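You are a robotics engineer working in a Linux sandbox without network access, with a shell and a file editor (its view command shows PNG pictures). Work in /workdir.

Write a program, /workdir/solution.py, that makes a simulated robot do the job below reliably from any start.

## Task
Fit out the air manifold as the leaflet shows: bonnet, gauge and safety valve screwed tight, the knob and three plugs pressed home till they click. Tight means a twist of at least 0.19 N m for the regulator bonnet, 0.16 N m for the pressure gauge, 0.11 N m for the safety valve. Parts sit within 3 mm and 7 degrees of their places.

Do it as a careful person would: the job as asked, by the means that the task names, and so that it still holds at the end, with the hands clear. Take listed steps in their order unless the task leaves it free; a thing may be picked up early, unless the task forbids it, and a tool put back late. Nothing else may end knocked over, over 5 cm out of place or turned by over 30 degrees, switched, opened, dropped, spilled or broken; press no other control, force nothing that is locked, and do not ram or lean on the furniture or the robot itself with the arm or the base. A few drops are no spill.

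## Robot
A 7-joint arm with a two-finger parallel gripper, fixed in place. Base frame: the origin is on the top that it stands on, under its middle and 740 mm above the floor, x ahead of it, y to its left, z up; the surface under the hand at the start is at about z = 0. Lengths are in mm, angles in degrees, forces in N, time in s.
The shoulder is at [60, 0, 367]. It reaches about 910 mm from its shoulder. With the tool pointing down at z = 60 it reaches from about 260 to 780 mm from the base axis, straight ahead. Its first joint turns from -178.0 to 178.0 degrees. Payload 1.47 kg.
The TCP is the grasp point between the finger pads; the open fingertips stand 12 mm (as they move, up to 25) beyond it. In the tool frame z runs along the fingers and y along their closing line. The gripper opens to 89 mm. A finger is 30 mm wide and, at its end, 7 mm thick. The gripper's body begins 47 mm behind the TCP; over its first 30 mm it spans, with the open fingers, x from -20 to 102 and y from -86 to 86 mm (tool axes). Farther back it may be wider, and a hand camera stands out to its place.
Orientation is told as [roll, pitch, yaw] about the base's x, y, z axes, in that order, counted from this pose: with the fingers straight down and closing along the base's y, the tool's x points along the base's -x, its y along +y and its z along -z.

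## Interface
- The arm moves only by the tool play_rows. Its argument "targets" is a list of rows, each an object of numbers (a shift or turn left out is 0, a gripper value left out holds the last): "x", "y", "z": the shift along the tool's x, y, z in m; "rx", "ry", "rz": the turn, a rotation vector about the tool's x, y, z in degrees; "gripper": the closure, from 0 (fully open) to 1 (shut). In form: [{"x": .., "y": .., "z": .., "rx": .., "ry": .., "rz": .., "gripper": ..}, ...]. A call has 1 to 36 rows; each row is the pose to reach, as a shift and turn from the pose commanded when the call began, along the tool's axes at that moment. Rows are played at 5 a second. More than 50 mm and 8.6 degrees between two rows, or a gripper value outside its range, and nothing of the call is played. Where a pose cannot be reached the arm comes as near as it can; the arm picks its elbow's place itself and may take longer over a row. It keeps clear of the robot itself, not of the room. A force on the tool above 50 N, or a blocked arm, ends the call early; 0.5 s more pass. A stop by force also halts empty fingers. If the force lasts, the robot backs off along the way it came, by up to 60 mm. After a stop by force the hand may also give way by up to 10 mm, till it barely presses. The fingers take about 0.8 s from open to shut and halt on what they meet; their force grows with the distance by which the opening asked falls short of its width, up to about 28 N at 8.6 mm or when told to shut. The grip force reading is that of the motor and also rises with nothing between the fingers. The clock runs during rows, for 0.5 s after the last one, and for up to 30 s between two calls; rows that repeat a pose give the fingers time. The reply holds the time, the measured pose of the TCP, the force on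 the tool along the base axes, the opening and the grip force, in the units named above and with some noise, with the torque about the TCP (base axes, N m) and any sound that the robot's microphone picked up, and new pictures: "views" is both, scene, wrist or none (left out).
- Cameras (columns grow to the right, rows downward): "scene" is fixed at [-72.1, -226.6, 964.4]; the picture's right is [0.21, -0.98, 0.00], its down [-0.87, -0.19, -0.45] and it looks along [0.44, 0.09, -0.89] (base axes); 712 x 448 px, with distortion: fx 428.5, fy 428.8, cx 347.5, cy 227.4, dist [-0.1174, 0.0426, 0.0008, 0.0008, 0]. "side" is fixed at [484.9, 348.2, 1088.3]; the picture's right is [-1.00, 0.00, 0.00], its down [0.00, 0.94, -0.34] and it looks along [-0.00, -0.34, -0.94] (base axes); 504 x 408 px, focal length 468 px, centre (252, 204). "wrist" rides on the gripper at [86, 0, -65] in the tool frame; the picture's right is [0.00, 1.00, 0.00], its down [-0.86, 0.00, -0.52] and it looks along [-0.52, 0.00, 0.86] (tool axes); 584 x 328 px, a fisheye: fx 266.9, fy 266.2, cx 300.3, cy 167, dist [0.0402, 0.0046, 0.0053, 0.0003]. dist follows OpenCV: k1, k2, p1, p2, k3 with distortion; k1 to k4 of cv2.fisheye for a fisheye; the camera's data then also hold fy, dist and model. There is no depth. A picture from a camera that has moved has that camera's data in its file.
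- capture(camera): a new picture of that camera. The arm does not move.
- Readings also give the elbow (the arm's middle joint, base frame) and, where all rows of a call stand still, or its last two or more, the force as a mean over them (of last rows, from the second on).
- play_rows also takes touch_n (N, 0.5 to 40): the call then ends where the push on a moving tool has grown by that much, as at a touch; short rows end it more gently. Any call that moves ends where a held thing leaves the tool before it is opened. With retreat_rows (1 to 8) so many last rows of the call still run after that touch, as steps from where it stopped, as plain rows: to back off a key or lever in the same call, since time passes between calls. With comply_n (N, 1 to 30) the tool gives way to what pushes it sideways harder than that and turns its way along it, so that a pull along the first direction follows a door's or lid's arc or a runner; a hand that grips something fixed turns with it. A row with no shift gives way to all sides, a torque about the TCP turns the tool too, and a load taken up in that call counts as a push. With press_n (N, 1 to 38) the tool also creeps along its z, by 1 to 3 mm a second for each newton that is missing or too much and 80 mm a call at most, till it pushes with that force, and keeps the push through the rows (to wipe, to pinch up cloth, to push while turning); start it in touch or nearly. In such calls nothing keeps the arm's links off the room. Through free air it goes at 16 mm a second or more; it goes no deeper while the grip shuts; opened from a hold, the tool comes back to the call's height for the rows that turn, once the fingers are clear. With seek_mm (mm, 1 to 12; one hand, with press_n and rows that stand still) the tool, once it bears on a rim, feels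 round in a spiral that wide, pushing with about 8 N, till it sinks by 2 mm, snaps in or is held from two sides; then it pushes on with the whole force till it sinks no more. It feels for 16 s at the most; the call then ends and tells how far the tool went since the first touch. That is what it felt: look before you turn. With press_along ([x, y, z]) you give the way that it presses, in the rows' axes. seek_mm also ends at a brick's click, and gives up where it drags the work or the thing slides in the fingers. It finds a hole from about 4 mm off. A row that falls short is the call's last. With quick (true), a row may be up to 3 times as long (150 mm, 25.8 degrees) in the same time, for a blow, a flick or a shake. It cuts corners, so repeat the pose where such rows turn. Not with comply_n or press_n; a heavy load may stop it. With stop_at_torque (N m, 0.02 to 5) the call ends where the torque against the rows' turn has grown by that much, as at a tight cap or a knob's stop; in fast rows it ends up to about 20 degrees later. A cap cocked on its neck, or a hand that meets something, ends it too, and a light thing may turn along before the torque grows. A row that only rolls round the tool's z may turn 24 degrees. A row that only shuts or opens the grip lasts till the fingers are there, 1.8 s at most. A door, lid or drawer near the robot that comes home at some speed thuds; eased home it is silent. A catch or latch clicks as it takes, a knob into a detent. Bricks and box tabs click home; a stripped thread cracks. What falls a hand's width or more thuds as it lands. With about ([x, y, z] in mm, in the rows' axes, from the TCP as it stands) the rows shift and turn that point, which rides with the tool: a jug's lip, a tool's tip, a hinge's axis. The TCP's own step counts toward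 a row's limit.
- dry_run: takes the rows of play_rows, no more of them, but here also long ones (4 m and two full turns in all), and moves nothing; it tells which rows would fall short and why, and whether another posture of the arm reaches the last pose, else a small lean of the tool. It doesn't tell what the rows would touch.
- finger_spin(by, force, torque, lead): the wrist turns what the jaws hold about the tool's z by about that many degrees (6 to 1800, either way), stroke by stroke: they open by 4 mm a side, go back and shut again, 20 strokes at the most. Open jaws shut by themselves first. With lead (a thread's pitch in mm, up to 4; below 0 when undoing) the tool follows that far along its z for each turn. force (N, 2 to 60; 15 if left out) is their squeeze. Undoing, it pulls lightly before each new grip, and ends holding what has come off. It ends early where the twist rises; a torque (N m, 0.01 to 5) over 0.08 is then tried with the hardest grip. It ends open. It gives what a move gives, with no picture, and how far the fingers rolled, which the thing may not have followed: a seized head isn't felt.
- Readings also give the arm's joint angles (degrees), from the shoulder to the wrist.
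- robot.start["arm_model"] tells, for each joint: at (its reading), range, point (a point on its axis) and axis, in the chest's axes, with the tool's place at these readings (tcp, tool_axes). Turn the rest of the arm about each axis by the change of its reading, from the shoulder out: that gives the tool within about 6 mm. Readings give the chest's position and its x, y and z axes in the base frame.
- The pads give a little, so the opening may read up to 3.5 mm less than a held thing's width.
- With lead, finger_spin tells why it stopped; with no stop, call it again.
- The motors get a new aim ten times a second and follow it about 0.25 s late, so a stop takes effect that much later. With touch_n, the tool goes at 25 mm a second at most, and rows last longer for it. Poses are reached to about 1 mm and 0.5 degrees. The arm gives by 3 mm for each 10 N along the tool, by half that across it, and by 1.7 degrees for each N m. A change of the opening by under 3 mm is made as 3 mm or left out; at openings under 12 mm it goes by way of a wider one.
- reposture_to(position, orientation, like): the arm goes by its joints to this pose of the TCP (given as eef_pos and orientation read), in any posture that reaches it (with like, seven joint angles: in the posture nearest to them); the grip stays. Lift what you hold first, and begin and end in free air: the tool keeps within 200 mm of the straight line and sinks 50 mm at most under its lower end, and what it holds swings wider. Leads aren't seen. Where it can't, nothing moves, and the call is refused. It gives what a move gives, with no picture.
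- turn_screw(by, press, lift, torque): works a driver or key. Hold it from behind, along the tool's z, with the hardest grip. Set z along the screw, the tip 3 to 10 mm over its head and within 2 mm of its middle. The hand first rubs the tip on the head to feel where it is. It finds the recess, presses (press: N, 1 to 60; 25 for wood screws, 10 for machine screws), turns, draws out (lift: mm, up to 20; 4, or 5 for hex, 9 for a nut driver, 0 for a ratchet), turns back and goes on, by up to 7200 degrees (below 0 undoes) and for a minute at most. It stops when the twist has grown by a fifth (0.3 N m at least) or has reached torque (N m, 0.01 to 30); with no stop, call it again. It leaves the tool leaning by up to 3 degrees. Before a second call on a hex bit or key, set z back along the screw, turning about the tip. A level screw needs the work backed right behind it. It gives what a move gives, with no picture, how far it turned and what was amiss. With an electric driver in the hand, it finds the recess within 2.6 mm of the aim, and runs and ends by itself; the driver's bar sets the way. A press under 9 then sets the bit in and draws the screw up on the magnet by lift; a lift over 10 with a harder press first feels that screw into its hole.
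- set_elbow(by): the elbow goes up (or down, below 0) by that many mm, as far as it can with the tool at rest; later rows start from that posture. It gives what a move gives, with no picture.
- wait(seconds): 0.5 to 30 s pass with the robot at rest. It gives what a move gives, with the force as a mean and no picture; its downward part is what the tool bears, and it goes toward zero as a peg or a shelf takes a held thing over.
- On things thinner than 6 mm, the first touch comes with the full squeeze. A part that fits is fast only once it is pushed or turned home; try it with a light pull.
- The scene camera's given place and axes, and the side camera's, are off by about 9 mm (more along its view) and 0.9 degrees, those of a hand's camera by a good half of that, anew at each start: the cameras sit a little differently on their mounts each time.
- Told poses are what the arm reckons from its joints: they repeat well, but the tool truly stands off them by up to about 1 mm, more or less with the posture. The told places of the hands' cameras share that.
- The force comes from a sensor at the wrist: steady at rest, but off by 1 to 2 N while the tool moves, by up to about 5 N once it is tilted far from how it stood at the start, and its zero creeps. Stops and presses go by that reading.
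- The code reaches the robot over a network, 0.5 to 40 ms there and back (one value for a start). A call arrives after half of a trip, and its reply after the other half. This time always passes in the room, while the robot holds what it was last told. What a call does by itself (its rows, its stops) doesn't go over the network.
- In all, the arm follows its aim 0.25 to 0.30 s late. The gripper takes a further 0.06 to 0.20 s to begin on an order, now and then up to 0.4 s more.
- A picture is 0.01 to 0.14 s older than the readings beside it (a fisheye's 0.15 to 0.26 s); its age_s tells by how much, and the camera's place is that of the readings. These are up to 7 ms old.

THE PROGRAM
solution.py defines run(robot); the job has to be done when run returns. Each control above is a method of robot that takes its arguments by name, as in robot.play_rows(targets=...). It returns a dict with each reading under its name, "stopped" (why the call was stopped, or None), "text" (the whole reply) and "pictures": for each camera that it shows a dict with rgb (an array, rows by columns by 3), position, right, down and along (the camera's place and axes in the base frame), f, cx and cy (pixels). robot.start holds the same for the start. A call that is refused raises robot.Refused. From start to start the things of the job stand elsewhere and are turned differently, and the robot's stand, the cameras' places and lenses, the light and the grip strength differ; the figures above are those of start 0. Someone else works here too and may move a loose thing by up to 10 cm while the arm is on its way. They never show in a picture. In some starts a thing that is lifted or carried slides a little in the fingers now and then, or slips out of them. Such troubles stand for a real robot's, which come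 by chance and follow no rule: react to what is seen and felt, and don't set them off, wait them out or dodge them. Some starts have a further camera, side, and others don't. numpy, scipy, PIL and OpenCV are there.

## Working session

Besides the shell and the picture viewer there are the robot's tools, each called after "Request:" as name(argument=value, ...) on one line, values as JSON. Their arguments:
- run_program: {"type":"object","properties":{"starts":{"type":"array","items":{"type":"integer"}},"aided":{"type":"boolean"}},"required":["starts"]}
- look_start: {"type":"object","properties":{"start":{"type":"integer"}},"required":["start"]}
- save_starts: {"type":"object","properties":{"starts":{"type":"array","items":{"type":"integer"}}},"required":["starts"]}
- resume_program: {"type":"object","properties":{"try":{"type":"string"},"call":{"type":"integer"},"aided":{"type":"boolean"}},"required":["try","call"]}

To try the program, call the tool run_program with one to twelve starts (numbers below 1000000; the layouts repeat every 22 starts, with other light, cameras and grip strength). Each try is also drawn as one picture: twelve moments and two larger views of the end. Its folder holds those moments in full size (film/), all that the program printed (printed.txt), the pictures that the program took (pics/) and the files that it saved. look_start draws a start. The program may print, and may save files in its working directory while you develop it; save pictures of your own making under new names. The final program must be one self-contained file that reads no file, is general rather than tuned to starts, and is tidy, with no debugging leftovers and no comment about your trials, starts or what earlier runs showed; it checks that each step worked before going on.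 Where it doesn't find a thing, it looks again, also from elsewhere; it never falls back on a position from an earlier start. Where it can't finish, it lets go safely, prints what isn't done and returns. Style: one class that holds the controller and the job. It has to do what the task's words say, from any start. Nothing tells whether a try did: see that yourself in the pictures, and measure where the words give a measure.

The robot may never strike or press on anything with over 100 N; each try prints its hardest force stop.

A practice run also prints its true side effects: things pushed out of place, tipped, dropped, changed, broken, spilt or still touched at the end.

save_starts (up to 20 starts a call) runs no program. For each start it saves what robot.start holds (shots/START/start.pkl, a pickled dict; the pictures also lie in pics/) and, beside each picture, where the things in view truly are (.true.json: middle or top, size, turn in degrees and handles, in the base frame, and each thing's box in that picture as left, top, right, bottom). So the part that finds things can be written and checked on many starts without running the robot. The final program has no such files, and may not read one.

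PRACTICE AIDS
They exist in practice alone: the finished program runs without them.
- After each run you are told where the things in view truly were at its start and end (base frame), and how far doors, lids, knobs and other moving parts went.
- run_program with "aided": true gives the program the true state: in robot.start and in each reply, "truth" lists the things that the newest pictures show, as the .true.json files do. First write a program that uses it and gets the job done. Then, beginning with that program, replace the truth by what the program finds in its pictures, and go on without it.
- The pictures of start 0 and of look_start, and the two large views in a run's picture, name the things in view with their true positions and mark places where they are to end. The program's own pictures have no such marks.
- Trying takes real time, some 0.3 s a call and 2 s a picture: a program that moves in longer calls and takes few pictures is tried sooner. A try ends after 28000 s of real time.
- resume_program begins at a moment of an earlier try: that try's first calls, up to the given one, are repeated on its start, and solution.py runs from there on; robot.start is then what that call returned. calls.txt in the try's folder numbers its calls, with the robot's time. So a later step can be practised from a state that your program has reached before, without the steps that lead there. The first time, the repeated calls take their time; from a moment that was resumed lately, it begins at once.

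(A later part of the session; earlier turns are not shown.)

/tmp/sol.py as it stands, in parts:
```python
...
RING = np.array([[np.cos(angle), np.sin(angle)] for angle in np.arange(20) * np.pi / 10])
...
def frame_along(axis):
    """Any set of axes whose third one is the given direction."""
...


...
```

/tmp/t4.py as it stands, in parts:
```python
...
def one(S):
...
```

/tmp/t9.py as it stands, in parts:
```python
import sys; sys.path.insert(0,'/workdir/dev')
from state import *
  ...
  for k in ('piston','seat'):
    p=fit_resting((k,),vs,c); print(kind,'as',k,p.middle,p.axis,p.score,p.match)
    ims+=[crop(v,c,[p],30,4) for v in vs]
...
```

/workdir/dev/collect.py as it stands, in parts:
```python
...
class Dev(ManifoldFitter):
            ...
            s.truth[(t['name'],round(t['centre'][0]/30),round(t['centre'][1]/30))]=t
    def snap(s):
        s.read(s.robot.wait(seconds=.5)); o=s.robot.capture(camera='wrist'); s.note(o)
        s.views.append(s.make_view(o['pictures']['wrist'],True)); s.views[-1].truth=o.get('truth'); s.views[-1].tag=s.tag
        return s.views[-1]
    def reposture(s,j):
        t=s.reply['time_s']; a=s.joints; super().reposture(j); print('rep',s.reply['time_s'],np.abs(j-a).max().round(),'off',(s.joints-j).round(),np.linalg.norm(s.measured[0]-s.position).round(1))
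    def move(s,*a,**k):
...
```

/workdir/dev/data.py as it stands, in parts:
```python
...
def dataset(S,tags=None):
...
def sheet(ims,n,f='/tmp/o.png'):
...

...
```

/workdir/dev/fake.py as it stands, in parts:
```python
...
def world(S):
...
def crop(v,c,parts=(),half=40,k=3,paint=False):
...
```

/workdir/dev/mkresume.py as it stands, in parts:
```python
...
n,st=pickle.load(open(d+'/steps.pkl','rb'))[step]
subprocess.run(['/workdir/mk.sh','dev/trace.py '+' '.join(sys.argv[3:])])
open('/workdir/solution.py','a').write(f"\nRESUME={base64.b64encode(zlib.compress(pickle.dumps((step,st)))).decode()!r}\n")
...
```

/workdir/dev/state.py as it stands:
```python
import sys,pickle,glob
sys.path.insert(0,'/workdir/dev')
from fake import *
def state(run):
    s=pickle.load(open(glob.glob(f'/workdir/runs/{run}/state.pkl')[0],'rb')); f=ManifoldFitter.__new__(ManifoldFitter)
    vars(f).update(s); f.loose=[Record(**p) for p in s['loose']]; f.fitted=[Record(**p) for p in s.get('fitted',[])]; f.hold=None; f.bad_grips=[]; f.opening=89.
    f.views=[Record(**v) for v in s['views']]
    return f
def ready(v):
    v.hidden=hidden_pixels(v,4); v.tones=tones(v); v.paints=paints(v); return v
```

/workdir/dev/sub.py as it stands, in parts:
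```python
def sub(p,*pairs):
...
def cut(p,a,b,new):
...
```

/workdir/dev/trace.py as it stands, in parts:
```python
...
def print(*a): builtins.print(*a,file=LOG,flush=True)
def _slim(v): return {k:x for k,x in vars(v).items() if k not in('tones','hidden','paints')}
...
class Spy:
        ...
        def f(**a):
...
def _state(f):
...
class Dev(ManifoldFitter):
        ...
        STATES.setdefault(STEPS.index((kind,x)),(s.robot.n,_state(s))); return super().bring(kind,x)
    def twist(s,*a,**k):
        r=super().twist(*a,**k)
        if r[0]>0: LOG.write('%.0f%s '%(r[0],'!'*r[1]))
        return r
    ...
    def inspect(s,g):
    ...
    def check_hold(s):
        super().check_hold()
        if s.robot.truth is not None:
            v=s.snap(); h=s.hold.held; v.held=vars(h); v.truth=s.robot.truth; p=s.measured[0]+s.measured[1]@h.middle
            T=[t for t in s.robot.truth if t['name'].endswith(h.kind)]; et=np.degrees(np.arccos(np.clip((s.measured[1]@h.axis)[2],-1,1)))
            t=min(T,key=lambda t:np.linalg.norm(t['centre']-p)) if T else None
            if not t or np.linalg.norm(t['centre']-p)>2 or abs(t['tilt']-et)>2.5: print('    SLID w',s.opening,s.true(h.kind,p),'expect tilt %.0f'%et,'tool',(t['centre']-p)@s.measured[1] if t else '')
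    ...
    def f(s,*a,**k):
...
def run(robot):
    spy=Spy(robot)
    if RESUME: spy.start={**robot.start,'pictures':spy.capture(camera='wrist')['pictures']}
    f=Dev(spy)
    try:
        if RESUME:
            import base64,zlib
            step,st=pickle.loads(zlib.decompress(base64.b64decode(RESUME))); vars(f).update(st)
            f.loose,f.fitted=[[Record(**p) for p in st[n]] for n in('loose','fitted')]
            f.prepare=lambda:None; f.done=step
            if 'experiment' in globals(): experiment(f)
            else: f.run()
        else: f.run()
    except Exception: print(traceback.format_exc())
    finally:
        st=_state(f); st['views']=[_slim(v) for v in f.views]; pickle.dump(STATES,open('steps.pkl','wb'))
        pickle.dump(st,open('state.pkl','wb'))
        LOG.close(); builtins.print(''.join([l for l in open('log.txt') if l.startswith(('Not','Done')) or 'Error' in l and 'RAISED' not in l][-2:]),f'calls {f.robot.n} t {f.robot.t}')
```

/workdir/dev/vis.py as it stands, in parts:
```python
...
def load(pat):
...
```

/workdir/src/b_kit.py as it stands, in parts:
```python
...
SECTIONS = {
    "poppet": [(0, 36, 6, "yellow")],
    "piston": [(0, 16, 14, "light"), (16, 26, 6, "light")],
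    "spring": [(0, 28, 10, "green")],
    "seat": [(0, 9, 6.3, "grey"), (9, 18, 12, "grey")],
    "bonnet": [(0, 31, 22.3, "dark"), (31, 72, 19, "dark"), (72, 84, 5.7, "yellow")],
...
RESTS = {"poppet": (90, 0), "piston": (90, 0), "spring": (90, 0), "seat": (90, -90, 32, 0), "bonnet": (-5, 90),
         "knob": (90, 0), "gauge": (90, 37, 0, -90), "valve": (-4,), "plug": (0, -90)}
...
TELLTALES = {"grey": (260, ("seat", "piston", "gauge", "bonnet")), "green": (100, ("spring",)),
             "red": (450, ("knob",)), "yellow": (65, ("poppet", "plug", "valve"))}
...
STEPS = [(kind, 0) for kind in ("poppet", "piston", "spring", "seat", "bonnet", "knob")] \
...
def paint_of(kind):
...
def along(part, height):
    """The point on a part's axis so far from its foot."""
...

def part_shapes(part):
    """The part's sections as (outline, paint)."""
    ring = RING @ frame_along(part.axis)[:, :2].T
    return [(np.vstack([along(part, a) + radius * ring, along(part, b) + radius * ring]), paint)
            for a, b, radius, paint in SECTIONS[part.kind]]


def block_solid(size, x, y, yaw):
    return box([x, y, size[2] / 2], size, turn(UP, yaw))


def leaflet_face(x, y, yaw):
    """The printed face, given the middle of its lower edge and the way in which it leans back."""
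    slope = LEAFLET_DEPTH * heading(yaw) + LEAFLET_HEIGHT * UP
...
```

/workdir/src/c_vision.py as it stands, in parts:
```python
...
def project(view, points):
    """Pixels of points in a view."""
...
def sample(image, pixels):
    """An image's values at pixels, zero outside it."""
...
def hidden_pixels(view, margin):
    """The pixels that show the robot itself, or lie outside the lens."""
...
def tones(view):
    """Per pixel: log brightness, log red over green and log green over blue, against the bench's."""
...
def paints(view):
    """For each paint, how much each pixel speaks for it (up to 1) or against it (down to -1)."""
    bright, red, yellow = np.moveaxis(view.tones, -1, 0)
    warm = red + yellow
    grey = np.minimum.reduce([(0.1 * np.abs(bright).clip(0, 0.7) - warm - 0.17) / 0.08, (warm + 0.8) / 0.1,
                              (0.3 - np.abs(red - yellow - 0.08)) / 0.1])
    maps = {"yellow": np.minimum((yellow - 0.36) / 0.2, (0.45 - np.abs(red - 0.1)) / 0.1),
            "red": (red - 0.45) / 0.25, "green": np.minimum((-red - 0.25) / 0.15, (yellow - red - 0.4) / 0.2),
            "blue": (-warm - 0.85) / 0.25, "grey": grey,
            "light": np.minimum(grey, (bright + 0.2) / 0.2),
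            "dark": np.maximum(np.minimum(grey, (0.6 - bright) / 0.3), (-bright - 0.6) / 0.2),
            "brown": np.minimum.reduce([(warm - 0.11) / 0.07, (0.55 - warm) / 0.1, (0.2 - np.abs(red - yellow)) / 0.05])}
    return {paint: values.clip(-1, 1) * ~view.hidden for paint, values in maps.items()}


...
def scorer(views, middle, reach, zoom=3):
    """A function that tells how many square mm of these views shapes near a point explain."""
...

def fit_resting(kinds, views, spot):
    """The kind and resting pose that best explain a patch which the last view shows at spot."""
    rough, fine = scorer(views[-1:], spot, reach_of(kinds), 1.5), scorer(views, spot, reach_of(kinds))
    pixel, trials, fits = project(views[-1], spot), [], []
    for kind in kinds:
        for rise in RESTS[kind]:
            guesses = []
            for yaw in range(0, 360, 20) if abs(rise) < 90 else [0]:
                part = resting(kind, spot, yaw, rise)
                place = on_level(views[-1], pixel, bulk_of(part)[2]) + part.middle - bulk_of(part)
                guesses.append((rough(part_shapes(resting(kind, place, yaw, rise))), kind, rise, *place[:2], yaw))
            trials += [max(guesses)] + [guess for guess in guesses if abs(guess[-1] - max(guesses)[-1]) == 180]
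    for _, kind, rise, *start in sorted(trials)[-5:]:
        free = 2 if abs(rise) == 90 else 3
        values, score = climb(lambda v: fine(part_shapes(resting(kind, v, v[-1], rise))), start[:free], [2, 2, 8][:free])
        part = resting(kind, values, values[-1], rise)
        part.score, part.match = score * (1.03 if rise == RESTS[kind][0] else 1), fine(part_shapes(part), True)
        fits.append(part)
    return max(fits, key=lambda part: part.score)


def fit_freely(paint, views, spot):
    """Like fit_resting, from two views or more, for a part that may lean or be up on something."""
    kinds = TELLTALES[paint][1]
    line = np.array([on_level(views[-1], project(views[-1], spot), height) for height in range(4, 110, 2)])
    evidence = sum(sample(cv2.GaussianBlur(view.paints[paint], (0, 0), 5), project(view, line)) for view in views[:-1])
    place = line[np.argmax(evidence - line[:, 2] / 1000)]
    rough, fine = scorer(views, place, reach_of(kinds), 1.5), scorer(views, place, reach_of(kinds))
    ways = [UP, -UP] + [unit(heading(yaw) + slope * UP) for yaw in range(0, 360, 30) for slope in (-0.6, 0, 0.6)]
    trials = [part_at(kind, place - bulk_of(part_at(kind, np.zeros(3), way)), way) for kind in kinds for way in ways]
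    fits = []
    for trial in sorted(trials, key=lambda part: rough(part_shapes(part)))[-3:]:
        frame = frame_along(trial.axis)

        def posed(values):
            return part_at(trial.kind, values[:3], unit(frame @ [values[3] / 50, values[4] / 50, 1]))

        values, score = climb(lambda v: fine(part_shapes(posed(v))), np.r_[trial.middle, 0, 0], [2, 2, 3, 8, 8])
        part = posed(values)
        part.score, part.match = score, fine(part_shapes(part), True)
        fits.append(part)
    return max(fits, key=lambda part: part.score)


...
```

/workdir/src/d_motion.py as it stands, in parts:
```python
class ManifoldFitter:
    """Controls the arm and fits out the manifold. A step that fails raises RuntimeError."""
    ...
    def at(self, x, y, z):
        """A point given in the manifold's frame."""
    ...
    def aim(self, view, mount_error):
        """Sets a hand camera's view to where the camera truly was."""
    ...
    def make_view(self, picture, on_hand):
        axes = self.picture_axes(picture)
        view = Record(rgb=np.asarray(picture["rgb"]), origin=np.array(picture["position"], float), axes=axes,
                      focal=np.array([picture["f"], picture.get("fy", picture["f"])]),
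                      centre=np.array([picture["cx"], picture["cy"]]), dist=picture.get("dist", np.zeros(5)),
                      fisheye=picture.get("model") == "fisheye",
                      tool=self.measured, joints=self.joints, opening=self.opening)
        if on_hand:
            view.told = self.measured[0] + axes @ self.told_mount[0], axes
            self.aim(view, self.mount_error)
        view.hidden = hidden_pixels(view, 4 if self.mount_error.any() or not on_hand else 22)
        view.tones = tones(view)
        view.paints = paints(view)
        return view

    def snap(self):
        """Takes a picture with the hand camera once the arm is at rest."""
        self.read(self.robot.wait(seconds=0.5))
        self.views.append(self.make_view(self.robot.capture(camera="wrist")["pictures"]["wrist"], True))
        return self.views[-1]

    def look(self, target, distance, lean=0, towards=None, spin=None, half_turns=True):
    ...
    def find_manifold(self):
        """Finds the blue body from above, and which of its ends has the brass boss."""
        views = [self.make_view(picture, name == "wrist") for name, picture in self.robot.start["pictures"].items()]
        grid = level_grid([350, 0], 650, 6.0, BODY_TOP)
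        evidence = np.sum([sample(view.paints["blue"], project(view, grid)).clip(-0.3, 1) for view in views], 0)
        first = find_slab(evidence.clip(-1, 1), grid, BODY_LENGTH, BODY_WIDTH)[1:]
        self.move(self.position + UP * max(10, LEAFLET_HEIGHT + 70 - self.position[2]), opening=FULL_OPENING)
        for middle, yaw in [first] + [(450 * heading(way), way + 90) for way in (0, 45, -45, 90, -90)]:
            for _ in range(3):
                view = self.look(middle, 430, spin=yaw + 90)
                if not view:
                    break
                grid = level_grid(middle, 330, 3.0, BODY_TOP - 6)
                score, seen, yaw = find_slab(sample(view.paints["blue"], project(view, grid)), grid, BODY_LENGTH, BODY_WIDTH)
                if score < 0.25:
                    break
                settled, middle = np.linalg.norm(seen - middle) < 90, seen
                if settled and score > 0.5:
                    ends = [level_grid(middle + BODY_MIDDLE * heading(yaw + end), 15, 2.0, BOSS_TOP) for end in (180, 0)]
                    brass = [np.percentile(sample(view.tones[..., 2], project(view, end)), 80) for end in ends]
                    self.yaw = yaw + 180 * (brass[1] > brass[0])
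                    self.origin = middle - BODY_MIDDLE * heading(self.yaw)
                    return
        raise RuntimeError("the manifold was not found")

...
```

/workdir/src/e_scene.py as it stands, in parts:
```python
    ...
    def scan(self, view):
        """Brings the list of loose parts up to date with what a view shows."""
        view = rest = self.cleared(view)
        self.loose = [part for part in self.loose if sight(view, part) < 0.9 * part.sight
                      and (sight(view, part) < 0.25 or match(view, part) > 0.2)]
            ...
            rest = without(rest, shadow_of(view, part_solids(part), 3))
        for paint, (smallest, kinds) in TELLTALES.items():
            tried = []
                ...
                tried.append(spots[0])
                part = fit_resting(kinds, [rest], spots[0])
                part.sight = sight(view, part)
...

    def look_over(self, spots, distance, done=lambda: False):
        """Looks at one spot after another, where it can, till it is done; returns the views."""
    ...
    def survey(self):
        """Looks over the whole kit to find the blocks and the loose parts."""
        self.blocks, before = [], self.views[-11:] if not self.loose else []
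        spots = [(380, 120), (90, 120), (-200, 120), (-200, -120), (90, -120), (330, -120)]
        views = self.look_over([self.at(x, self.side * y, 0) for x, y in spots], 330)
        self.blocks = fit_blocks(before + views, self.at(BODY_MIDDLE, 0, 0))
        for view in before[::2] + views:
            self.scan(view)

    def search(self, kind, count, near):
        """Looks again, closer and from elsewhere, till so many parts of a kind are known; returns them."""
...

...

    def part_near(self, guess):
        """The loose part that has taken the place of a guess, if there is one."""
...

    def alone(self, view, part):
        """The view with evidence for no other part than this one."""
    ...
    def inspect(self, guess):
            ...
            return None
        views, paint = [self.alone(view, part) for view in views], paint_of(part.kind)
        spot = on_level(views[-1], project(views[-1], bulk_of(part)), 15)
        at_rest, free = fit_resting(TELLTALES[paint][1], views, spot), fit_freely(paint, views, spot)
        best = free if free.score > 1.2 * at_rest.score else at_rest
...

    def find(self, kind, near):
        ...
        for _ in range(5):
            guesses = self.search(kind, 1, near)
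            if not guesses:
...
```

View /tmp/o.png

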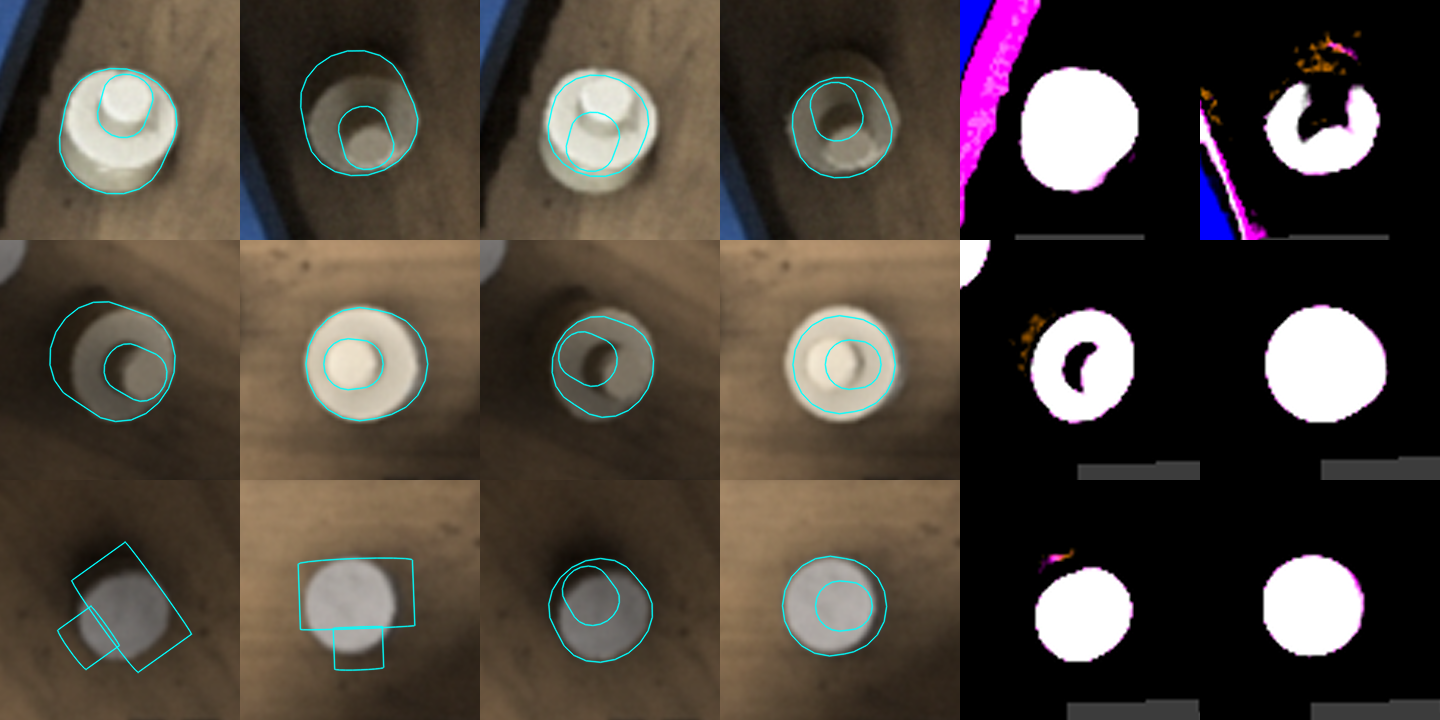

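```bash
cd /workdir && sed -n '424,440p;256,268p' runs/025_start55/calls.txt | tr '\n' ';'; echo; python3 - <<'E'
import collections
L=[l.split() for l in open('/workdir/runs/025_start55/calls.txt') if l[0].isdigit()]
T=collections.Counter(); N=collections.Counter(); p=0
for l in L:
    t=float(l[1]); T[l[3]]+=t-p; N[l[3]]+=1
    if t-p>12: print(l,round(t-p),end='; ')
    p=t
print(T,N)
E
for s in 44 47 48 49 50 51 52 53 54; do echo == $s; grep -h "RAISED\|hemmed_in.*True\|stopped\|#[0-9]* [a-z_]* [a-z]" runs/025_start$s/log.txt | grep -v "^#[0-9-]* t[0-9]* bring\|secure" | cut -c1-200 | head -8; done
```

```text
256 474.5 s reposture_to;257 477.1 s reposture_to;258 479.7 s reposture_to;259 481.2 s play_rows;260 485.0 s play_rows;261 486.1 s wait;262 487.3 s wait;263 488.4 s wait;264 489.8 s play_rows;265 524.3 s play_rows;266 555.5 s play_rows;267 560.2 s play_rows;268 561.1 s play_rows;424 818.6 s play_rows;425 820.4 s reposture_to;426 821.9 s play_rows;427 824.2 s play_rows;428 825.4 s wait;429 826.5 s wait;430 827.7 s wait;431 829.5 s play_rows;432 831.2 s play_rows;433 832.4 s play_rows;434 834.1 s play_rows;435 835.0 s play_rows;436 836.9 s play_rows;437 838.5 s play_rows;438 839.9 s play_rows;439 841.6 s play_rows;440 842.5 s play_rows;
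['129', '224.7', 's', 'reposture_to'] 32; ['179', '337.6', 's', 'reposture_to'] 32; ['265', '524.3', 's', 'play_rows'] 34; ['266', '555.5', 's', 'play_rows'] 31; ['443', '864.6', 's', 'play_rows'] 18; ['444', '896.1', 's', 'play_rows'] 32; ['445', '926.9', 's', 'play_rows'] 31; ['446', '958.5', 's', 'play_rows'] 32; ['447', '990.8', 's', 'play_rows'] 32; ['601', '1250.6', 's', 'play_rows'] 20; ['609', '1297.2', 's', 'play_rows'] 31; ['610', '1315.8', 's', 'play_rows'] 19; Counter({'play_rows': 1121.8999999999999, 'reposture_to': 435.4999999999993, 'wait': 160.29999999999995, 'capture': 16.90000000000061}) Counter({'play_rows': 480, 'reposture_to': 161, 'wait': 134, 'capture': 97})
== 44
#59-59 t71 hemmed_in(<valve [306.1 -55.7  11.5] ax[-94  33  -7] m0.83> 7) -> True
#86 t114 plan(<knob [430.5 -48.1  10. ] ax[  0   0 100] m0.50> [ 525.1 -110.3   -0.2] 100) RAISED RuntimeError('no grip fits the knob')
#86-86 t114 hemmed_in(<knob [430.5 -48.1  10. ] ax[  0   0 100] m0.50> 5) -> True
== 47
#61-61 t72 hemmed_in(<plug [ 215.1 -276.     9. ] ax[ 96 -28   0] m0.84> 10) -> True
#72 t100 last_look(<plug [ 214.5 -276.5    9. ] ax[ 96 -28   0] m0.85>) RAISED RuntimeError('the plug is no longer there')
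#67 t100 take(<plug [ 214.5 -276.5    9. ] ax[ 96 -28   0] m0.85> <grip sl-90 w18 c3 tipH22> <at [ 216.9 -277.2   27. ] q[-60   8   0 160   0  13 136] op23 c93>) RAISED RuntimeError('the plug is no lo
== 48
#59-59 t77 hemmed_in(<bonnet [587.9 454.   21.5] ax[-33 -94  -9] m0.90> 4) -> True
#159 t294 take(<piston [567.1 613.8  13. ] ax[  0   0 100] m0.86> <grip sl40 w28 c20 tipH13> <at [567.1 608.2  31.6] q[ 46  71   0  54  52  35 -83] op42 c4>) RAISED RuntimeError('the fingers closed on
== 49
#59-59 t68 hemmed_in(<plug [327.1   6.1   9. ] ax[94 34  0] m0.88> 10) -> True
#88-88 t113 hemmed_in(<bonnet [518.1 263.1  21.5] ax[-50 -86  -9] m0.90> 4) -> True
== 50
#62-62 t74 hemmed_in(<plug [168.8 339.1   9. ] ax[-31 -95   0] m0.92> 10) -> True
#89-89 t121 hemmed_in(<plug [247.8 173.4   9. ] ax[53 85  0] m0.89> 10) -> True
   #427 play_rows stopped in row 19: the force on the tool changed by as much as was asked; the commanded pose now lies on the row's line, as far along as the tool got ['heard: snap'] [-0.1, -1.5, 0.9
== 51
#60 t74 plan(<valve [168.7 462.   11.5] ax[   5 -100   -7] m0.53> [210.1 344.5  -0.1] 100) RAISED RuntimeError('no grip fits the valve')
#60-60 t74 hemmed_in(<valve [168.7 462.   11.5] ax[   5 -100   -7] m0.53> 7) -> True
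   #79 reposture_to the held thing left the tool; the commanded pose is now the measured one [] [-0.8, 0.0, 0.3]
#78 t106 put_down(<at [ 56.1 671.3  24.1] q[ 90  58   0  69   0  53 148] op67.0 c54>) RAISED RuntimeError('the held thing left the tool; the commanded pose is now the measured one')
#79 t109 put_down(<at [ 56.8 657.5  24.1] q[90 55  0 75  0 50 28] op67.0 c50>) RAISED RuntimeError('the valve has slipped out')
#125 t180 plan(<plug [291.3 371.2   9. ] ax[ 99 -11   0] m0.90> [210.  219.5  -0.1] 100) RAISED RuntimeError('no grip fits the plug')
#125-125 t180 hemmed_in(<plug [291.3 371.2   9. ] ax[ 99 -11   0] m0.90> 10) -> True
== 52
#59-59 t70 hemmed_in(<plug [440.6  37.3   9. ] ax[ 64 -77   0] m0.90> 10) -> True
== 53
#58 t75 plan(<plug [256.9 391.7   9. ] ax[-77 -64   0] m0.86> [210.  319.9  -0.1] 100) RAISED RuntimeError('no grip fits the plug')
#58-58 t75 hemmed_in(<plug [256.9 391.7   9. ] ax[-77 -64   0] m0.86> 10) -> True
#87-87 t124 hemmed_in(<bonnet [132.8 569.4  21.5] ax[   1 -100   -9] m0.93> 4) -> True
== 54
```

```bash
cd /workdir && cat > /tmp/e.py <<'E'
import sys; sys.path.insert(0,'/workdir/dev')
from sub import *
cut('src/b_kit.py','def part_shapes','def block_solid','''def part_shapes(part):
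    """The part's faces as (outline, paint); upright pale sides take on the bench's colour, so their tops count apart."""
    ring, shapes = RING @ frame_along(part.axis)[:, :2].T, []
    for a, b, radius, paint in SECTIONS[part.kind]:
        ends = [along(part, a) + radius * ring, along(part, b) + radius * ring]
        if paint in ("grey", "light") and abs(part.axis[2]) > 0.8 and b - a > 1:
            shapes += [(np.vstack(ends), "shaded"), (ends[int(part.axis[2] > 0)], paint)]
        else:
            shapes.append((np.vstack(ends), paint))
    return shapes


''')
sub('src/c_vision.py',('''"blue": (-warm - 0.85) / 0.25, "grey": grey,''','''"blue": (-warm - 0.85) / 0.25, "grey": grey, "shaded": grey.clip(-0.25),'''),
('''def fit_resting(kinds, views, spot):
    """The kind and resting pose that best explain a patch which the last view shows at spot."""
    rough, fine = scorer(views[-1:], spot,''','''def fit_resting(kinds, views, spot):
    """Of the kinds, given with their odds, the one and the pose that best explain what the last view shows at spot."""
    rough, fine = scorer(views, spot,'''),
('''    for _, kind, rise, *start in sorted(trials)[-5:]:''','''    for _, kind, rise, *start in sorted(trials, key=lambda trial: trial[0] * (1 + 0.3 * (trial[2] == RESTS[trial[1]][0])))[-5:]:'''),
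('''        part.score, part.match = score * (1.03 if rise == RESTS[kind][0] else 1), fine(part_shapes(part), True)''',
'''        part.score = score * kinds[kind] * (1.03 if rise == RESTS[kind][0] else 1)
        part.match = fine(part_shapes(part), True)'''),
('''def fit_freely(paint, views, spot):''','''def fit_freely(kinds, views, spot):'''),
('''    kinds = TELLTALES[paint][1]
    line''','''    paint = paint_of(next(iter(kinds)))
    line'''),
('''part.score, part.match = score, fine(part_shapes(part), True)''','''part.score, part.match = score * kinds[part.kind], fine(part_shapes(part), True)'''))
sub('src/e_scene.py',('''        for paint, (smallest, kinds) in TELLTALES.items():''','''        for paint, (smallest, _) in TELLTALES.items():'''),
('''fit_resting(kinds, [rest], spots[0])''','''fit_resting(dict.fromkeys(TELLTALES[paint][1], 1), [rest], spots[0])'''),
('''        views, paint = [self.alone(view, part) for view in views], paint_of(part.kind)
''','''        views = [self.alone(view, part) for view in views]
        kinds = {kind: 0.85 if self.all_known(kind, but=part) else 1 for kind in TELLTALES[paint_of(part.kind)][1]}
'''),
('''fit_resting(TELLTALES[paint][1], views, spot), fit_freely(paint, views, spot)''','''fit_resting(kinds, views, spot), fit_freely(kinds, views, spot)'''),
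('''guesses = self.search(kind, 1, near)''','''guesses = self.search(kind, near)'''),
('''        self.blocks, before = [], self.views[-11:] if not self.loose else []
''','''        self.blocks, before = [], self.views[-11:]
'''),
('''        for view in before[::2] + views:
            self.scan(view)
''','''        for view in before[::2] + views:
            self.scan(view)
        self.views = []
'''),
('''for paint, (smallest, _) in TELLTALES''','''for paint, (smallest, kinds) in TELLTALES'''),
('''dict.fromkeys(TELLTALES[paint][1], 1)''','''dict.fromkeys(kinds, 1)'''))
cut('src/e_scene.py','    def search','    def part_near','''    def all_known(self, kind, but):
        """Whether all parts of a kind are accounted for without this one."""
        known = [part for part in self.loose + self.fitted if part.kind == kind and part is not but]
        return len(known) >= sum(kind == step for step, _ in STEPS)

    def search(self, kind, near):
        """Looks again, at doubtful parts and from elsewhere, till parts of a kind are known; returns them."""
        def found():
            return [part for part in self.loose if part.kind == kind]

        self.look_over([near * [1, 1, 0]], 300, found)
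        for part in list(self.loose):
            if not found() and paint_of(part.kind) == paint_of(kind) and (part.match < 0.55 or self.all_known(part.kind, part)):
                self.inspect(part)
        spots = [self.at(x, self.side * y, 0) for x in range(-330, 500, 160) for y in (-170, 0, 190)]
        self.look_over(sorted(spots, key=lambda spot: np.linalg.norm(spot - near)), 300, found)
        return found()

''')
sub('src/d_motion.py',('''        self.views.append(self.make_view(self.robot.capture(camera="wrist")["pictures"]["wrist"], True))
        return self.views[-1]
''','''        view = self.make_view(self.robot.capture(camera="wrist")["pictures"]["wrist"], True)
        if not self.blocks:
            self.views.append(view)
        return view
'''),
('''        view.tones = tones(view)
        view.paints = paints(view)
''','''        view.paints = paints(view)
'''),
('''sample(view.tones[..., 2], project(view, end))''','''sample(tones(view)[..., 2], project(view, end))'''))
sub('src/c_vision.py',("np.moveaxis(view.tones, -1, 0)","np.moveaxis(tones(view), -1, 0)"))
sub('dev/trace.py',('''    def twist(s,*a,**k):''','''    def snap(s):
        v=super().snap(); v.truth=s.robot.truth; v.call=s.robot.n; v.held=s.hold and vars(s.hold.held)
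        with open('views.pkl','ab') as o: pickle.dump(_slim(v),o)
        if s.blocks: pickle.dump(_state(s),open('state.pkl','wb'))
        return v
    def twist(s,*a,**k):'''),
(''' v.held=vars(h); v.truth=s.robot.truth;''',''),
('''st=_state(f); st['views']=[_slim(v) for v in f.views]; ''','''st=_state(f); '''),
('''f'calls {f.robot.n} t {f.robot.t}')''','''f'calls {f.robot.n} t {f.robot.t} cpu {_t.process_time():.0f} MB {__import__("resource").getrusage(0).ru_maxrss//1000}')'''))
open('/workdir/dev/state.py','w').write('''import sys,pickle,glob,os
sys.path.insert(0,'/workdir/dev')
from fake import *
def state(run):
    s=pickle.load(open(f'/workdir/runs/{run}/state.pkl','rb')); f=ManifoldFitter.__new__(ManifoldFitter)
    vars(f).update(s); f.loose=[Record(**p) for p in s['loose']]; f.fitted=[Record(**p) for p in s.get('fitted',[])]; f.hold=None; f.bad_grips=[]; f.opening=89.
    f.views=[Record(**v) for v in s.get('views',[])]
    if not f.views:
        o=open(f'/workdir/runs/{run}/views.pkl','rb')
        while o.peek(): f.views.append(Record(**pickle.load(o)))
        for v in f.views: f.aim(v,f.mount_error)
    return f
def ready(v):
    v.hidden=hidden_pixels(v,4); v.paints=paints(v); return v
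''')
sub('dev/data.py',("v.tones=tones(v); ",""))
E
python3 /tmp/e.py; sed -i 's/fit_resting((k,),/fit_resting({k:1},/; $d' /tmp/t9.py; python3 /tmp/t9.py; sed -i 's/fit_resting(TELLTALES\[paint\]\[1\],vs/fit_resting(dict.fromkeys(TELLTALES[paint][1],1),vs/; s/fit_freely(paint,/fit_freely(dict.fromkeys(TELLTALES[paint][1],1),/' /tmp/t4.py; time python3 /tmp/t4.py | cut -c1-200
```

```text
piston as piston [499.74 122.53  13.  ] [-0.  0.  1.] 486.4008829660752 0.6487886727181768
piston as seat [498.81 122.     9.  ] [-0.  0.  1.] 382.19914022596015 0.7361951523076551
piston as piston [660.43 -57.05  13.  ] [ 0. -0.  1.] 568.5448998227375 0.7852239431663088
piston as seat [659.86 -57.21   9.  ] [ 0. -0.  1.] 460.1102081772339 0.8926830717579836
seat as piston [708.79 -68.    13.  ] [ 0. -0.  1.] 355.7470093862099 0.47439723074236256
seat as seat [709.36 -67.6    9.  ] [ 0. -0.  1.] 464.06636535383376 0.8698232531619835
S0 L0  | bon gau gau kno pis pis plu plu plu pop sea spr val
S23 L1  | 
S24 L2  | 
S25 L3  | 
S26 L4 bon kno pis plu plu plu pop sea spr val | 
  valve->valve at [595. 366.  17.] err [ 1.99  0.6  -5.49] tilt 65->94 match 0.67 sight 0.81 FREE valve x1.33 err [ 1.31 -0.5  -0.67] tilt 62 match 0.87
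S27 L5  | 
S28 L6  | 
S7 L7  | 
  gauge->gauge at [360. 702.  21.] err [ 1.43 -0.53 -0.5 ] tilt 0->0 match 0.70 sight 0.53 FREE gauge x1.10 err [ 1.94 -1.42  1.66] tilt 2 match 0.71
S30 L8  | 
S31 L9  | 
S32 L10  | bon gau kno pis plu plu plu sea spr val
S33 L11  | 
S12 L12  | 
S35 L13  | 
S36 L14 bon gau kno pis plu plu plu pop sea spr | 
  gauge->gauge at [484. 409.  17.] err [ 1.02 -0.33  0.27] tilt 53->53 match 0.88 sight 1.00 FREE gauge x1.12 err [ 0.83 -0.25 -0.74] tilt 53 match 0.89
S37 L15  | 
S38 L16  | 
S39 L17  | 
S40 L18  | 
S41 L19 bon gau kno pis pis plu plu plu pop sea spr val | bon gau gau kno pis pis plu plu plu pop sea spr val
  knob->knob at [335. 387.  10.] err [-0.34 -0.61  0.  ] tilt 0->0 match 0.90 sight 0.88 FREE knob x1.10 err [-0.31  0.16 -3.96] tilt 4 match 0.96
S42 L20 bon gau kno pis pis plu plu plu pop sea spr val | bon gau kno pis pis pis plu plu plu pop sea spr val
S43 L21  | bon gau kno pis plu plu plu plu pop sea spr val
  plug->poppet at [405.  33.  27.] err [ 3.19 -5.   -9.  ] tilt 0->0 match 0.74 sight 0.58 FREE plug x1.95 err [-1.85  1.66  5.18] tilt 10 match 0.84
poppet 21 err [0.69 1.3  1.95] match [0.47 0.57 0.74] free [0.92 1.  ] 0.2
piston 20 err [0.67 1.44 1.95] match [0.16 0.76 0.88] free [1.   1.03] 0.6
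spring 20 err [0.7  1.75 2.08] match [0.7  0.72 0.76] free [0.99 1.02] 0.1
seat 20 err [0.59 1.57 2.01] match [0.75 0.79 0.88] free [0.98 1.01] 0.6
bonnet 22 err [1.14 1.91 2.22] match [0.84 0.85 0.9 ] free [1.03 1.08] 0.7
knob 21 err [0.46 0.95 1.52] match [0.84 0.86 0.88] free [1.08 1.09] 0.1
gauge 21 err [0.84 1.28 1.52] match [0.68 0.72 0.88] free [0.95 1.07] 0.8
valve 20 err [0.7  1.61 2.08] match [0.67 0.78 0.85] free [1.   1.03] 0.5
plug 63 err [0.65 1.58 5.93] match [0.66 0.79 0.85] free [1.02 1.04] 0.3
real	2m58.962s
user	5m46.807s
sys	0m4.694s
```

```bash
cd /workdir && cat > /tmp/t10.py <<'E'
import sys; sys.path.insert(0,'/workdir/dev')
from fake import *
ims=[]
for S in (0,41,42,43,32):
    D=dataset(S,lambda t:t.split()[-1] in SECTIONS or t in('survey','calib')); f=world(S); f.loose=[]
    T=[np.array(t['centre']) for v in D.views for t in v.truth if t['name'].split()[-1] in SECTIONS]
    seen=[]
    for v in D.views:
        if v.tag=='calib': continue
        f.scan(v)
        for p in f.loose:
            if all(p is not q for q in seen):
                seen.append(p)
                if min(np.linalg.norm(p.middle-t) for t in T)>20: print(S,v.tag,p.kind,p.middle,round(p.match,2),round(p.sight,2)); ims.append(crop(v,p.middle,[p],80,2))
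                elif p.kind=='piston' and p.match<0.5: print('low',S,v.tag,p.middle,p.match); ims.append(crop(v,p.middle,[p],80,2))
sheet(ims,5)
E
python3 /tmp/t10.py
```

```text
0 blanking plug gauge [ 175.89 -471.93   17.27] 0.81 0.31
0 blanking plug piston [ 167.78 -424.87   13.  ] 0.69 0.35
low 0 pressure gauge [566.96   6.85  13.  ] 0.4992193920560681
41 survey piston [572.05 -48.52  13.  ] 0.47 0.04
41 blanking plug gauge [584.84 -45.36  22.  ] 0.59 0.12
41 blanking plug piston [545.26 -25.57  13.  ] 0.46 0.09
42 survey piston [474.22 -75.45  13.  ] 0.67 0.14
42 safety valve piston [479.16 -81.1   14.  ] 0.83 0.18
42 safety valve piston [450.77 -51.05  13.  ] 0.34 0.03
43 survey valve [390.47  -0.05  11.51] 0.53 0.26
43 survey plug [403.81   8.34   9.  ] 0.75 0.47
43 survey plug [429.43  37.77   9.  ] 0.82 0.45
43 blanking plug plug [417.54  27.63   9.  ] 0.4 0.07
```

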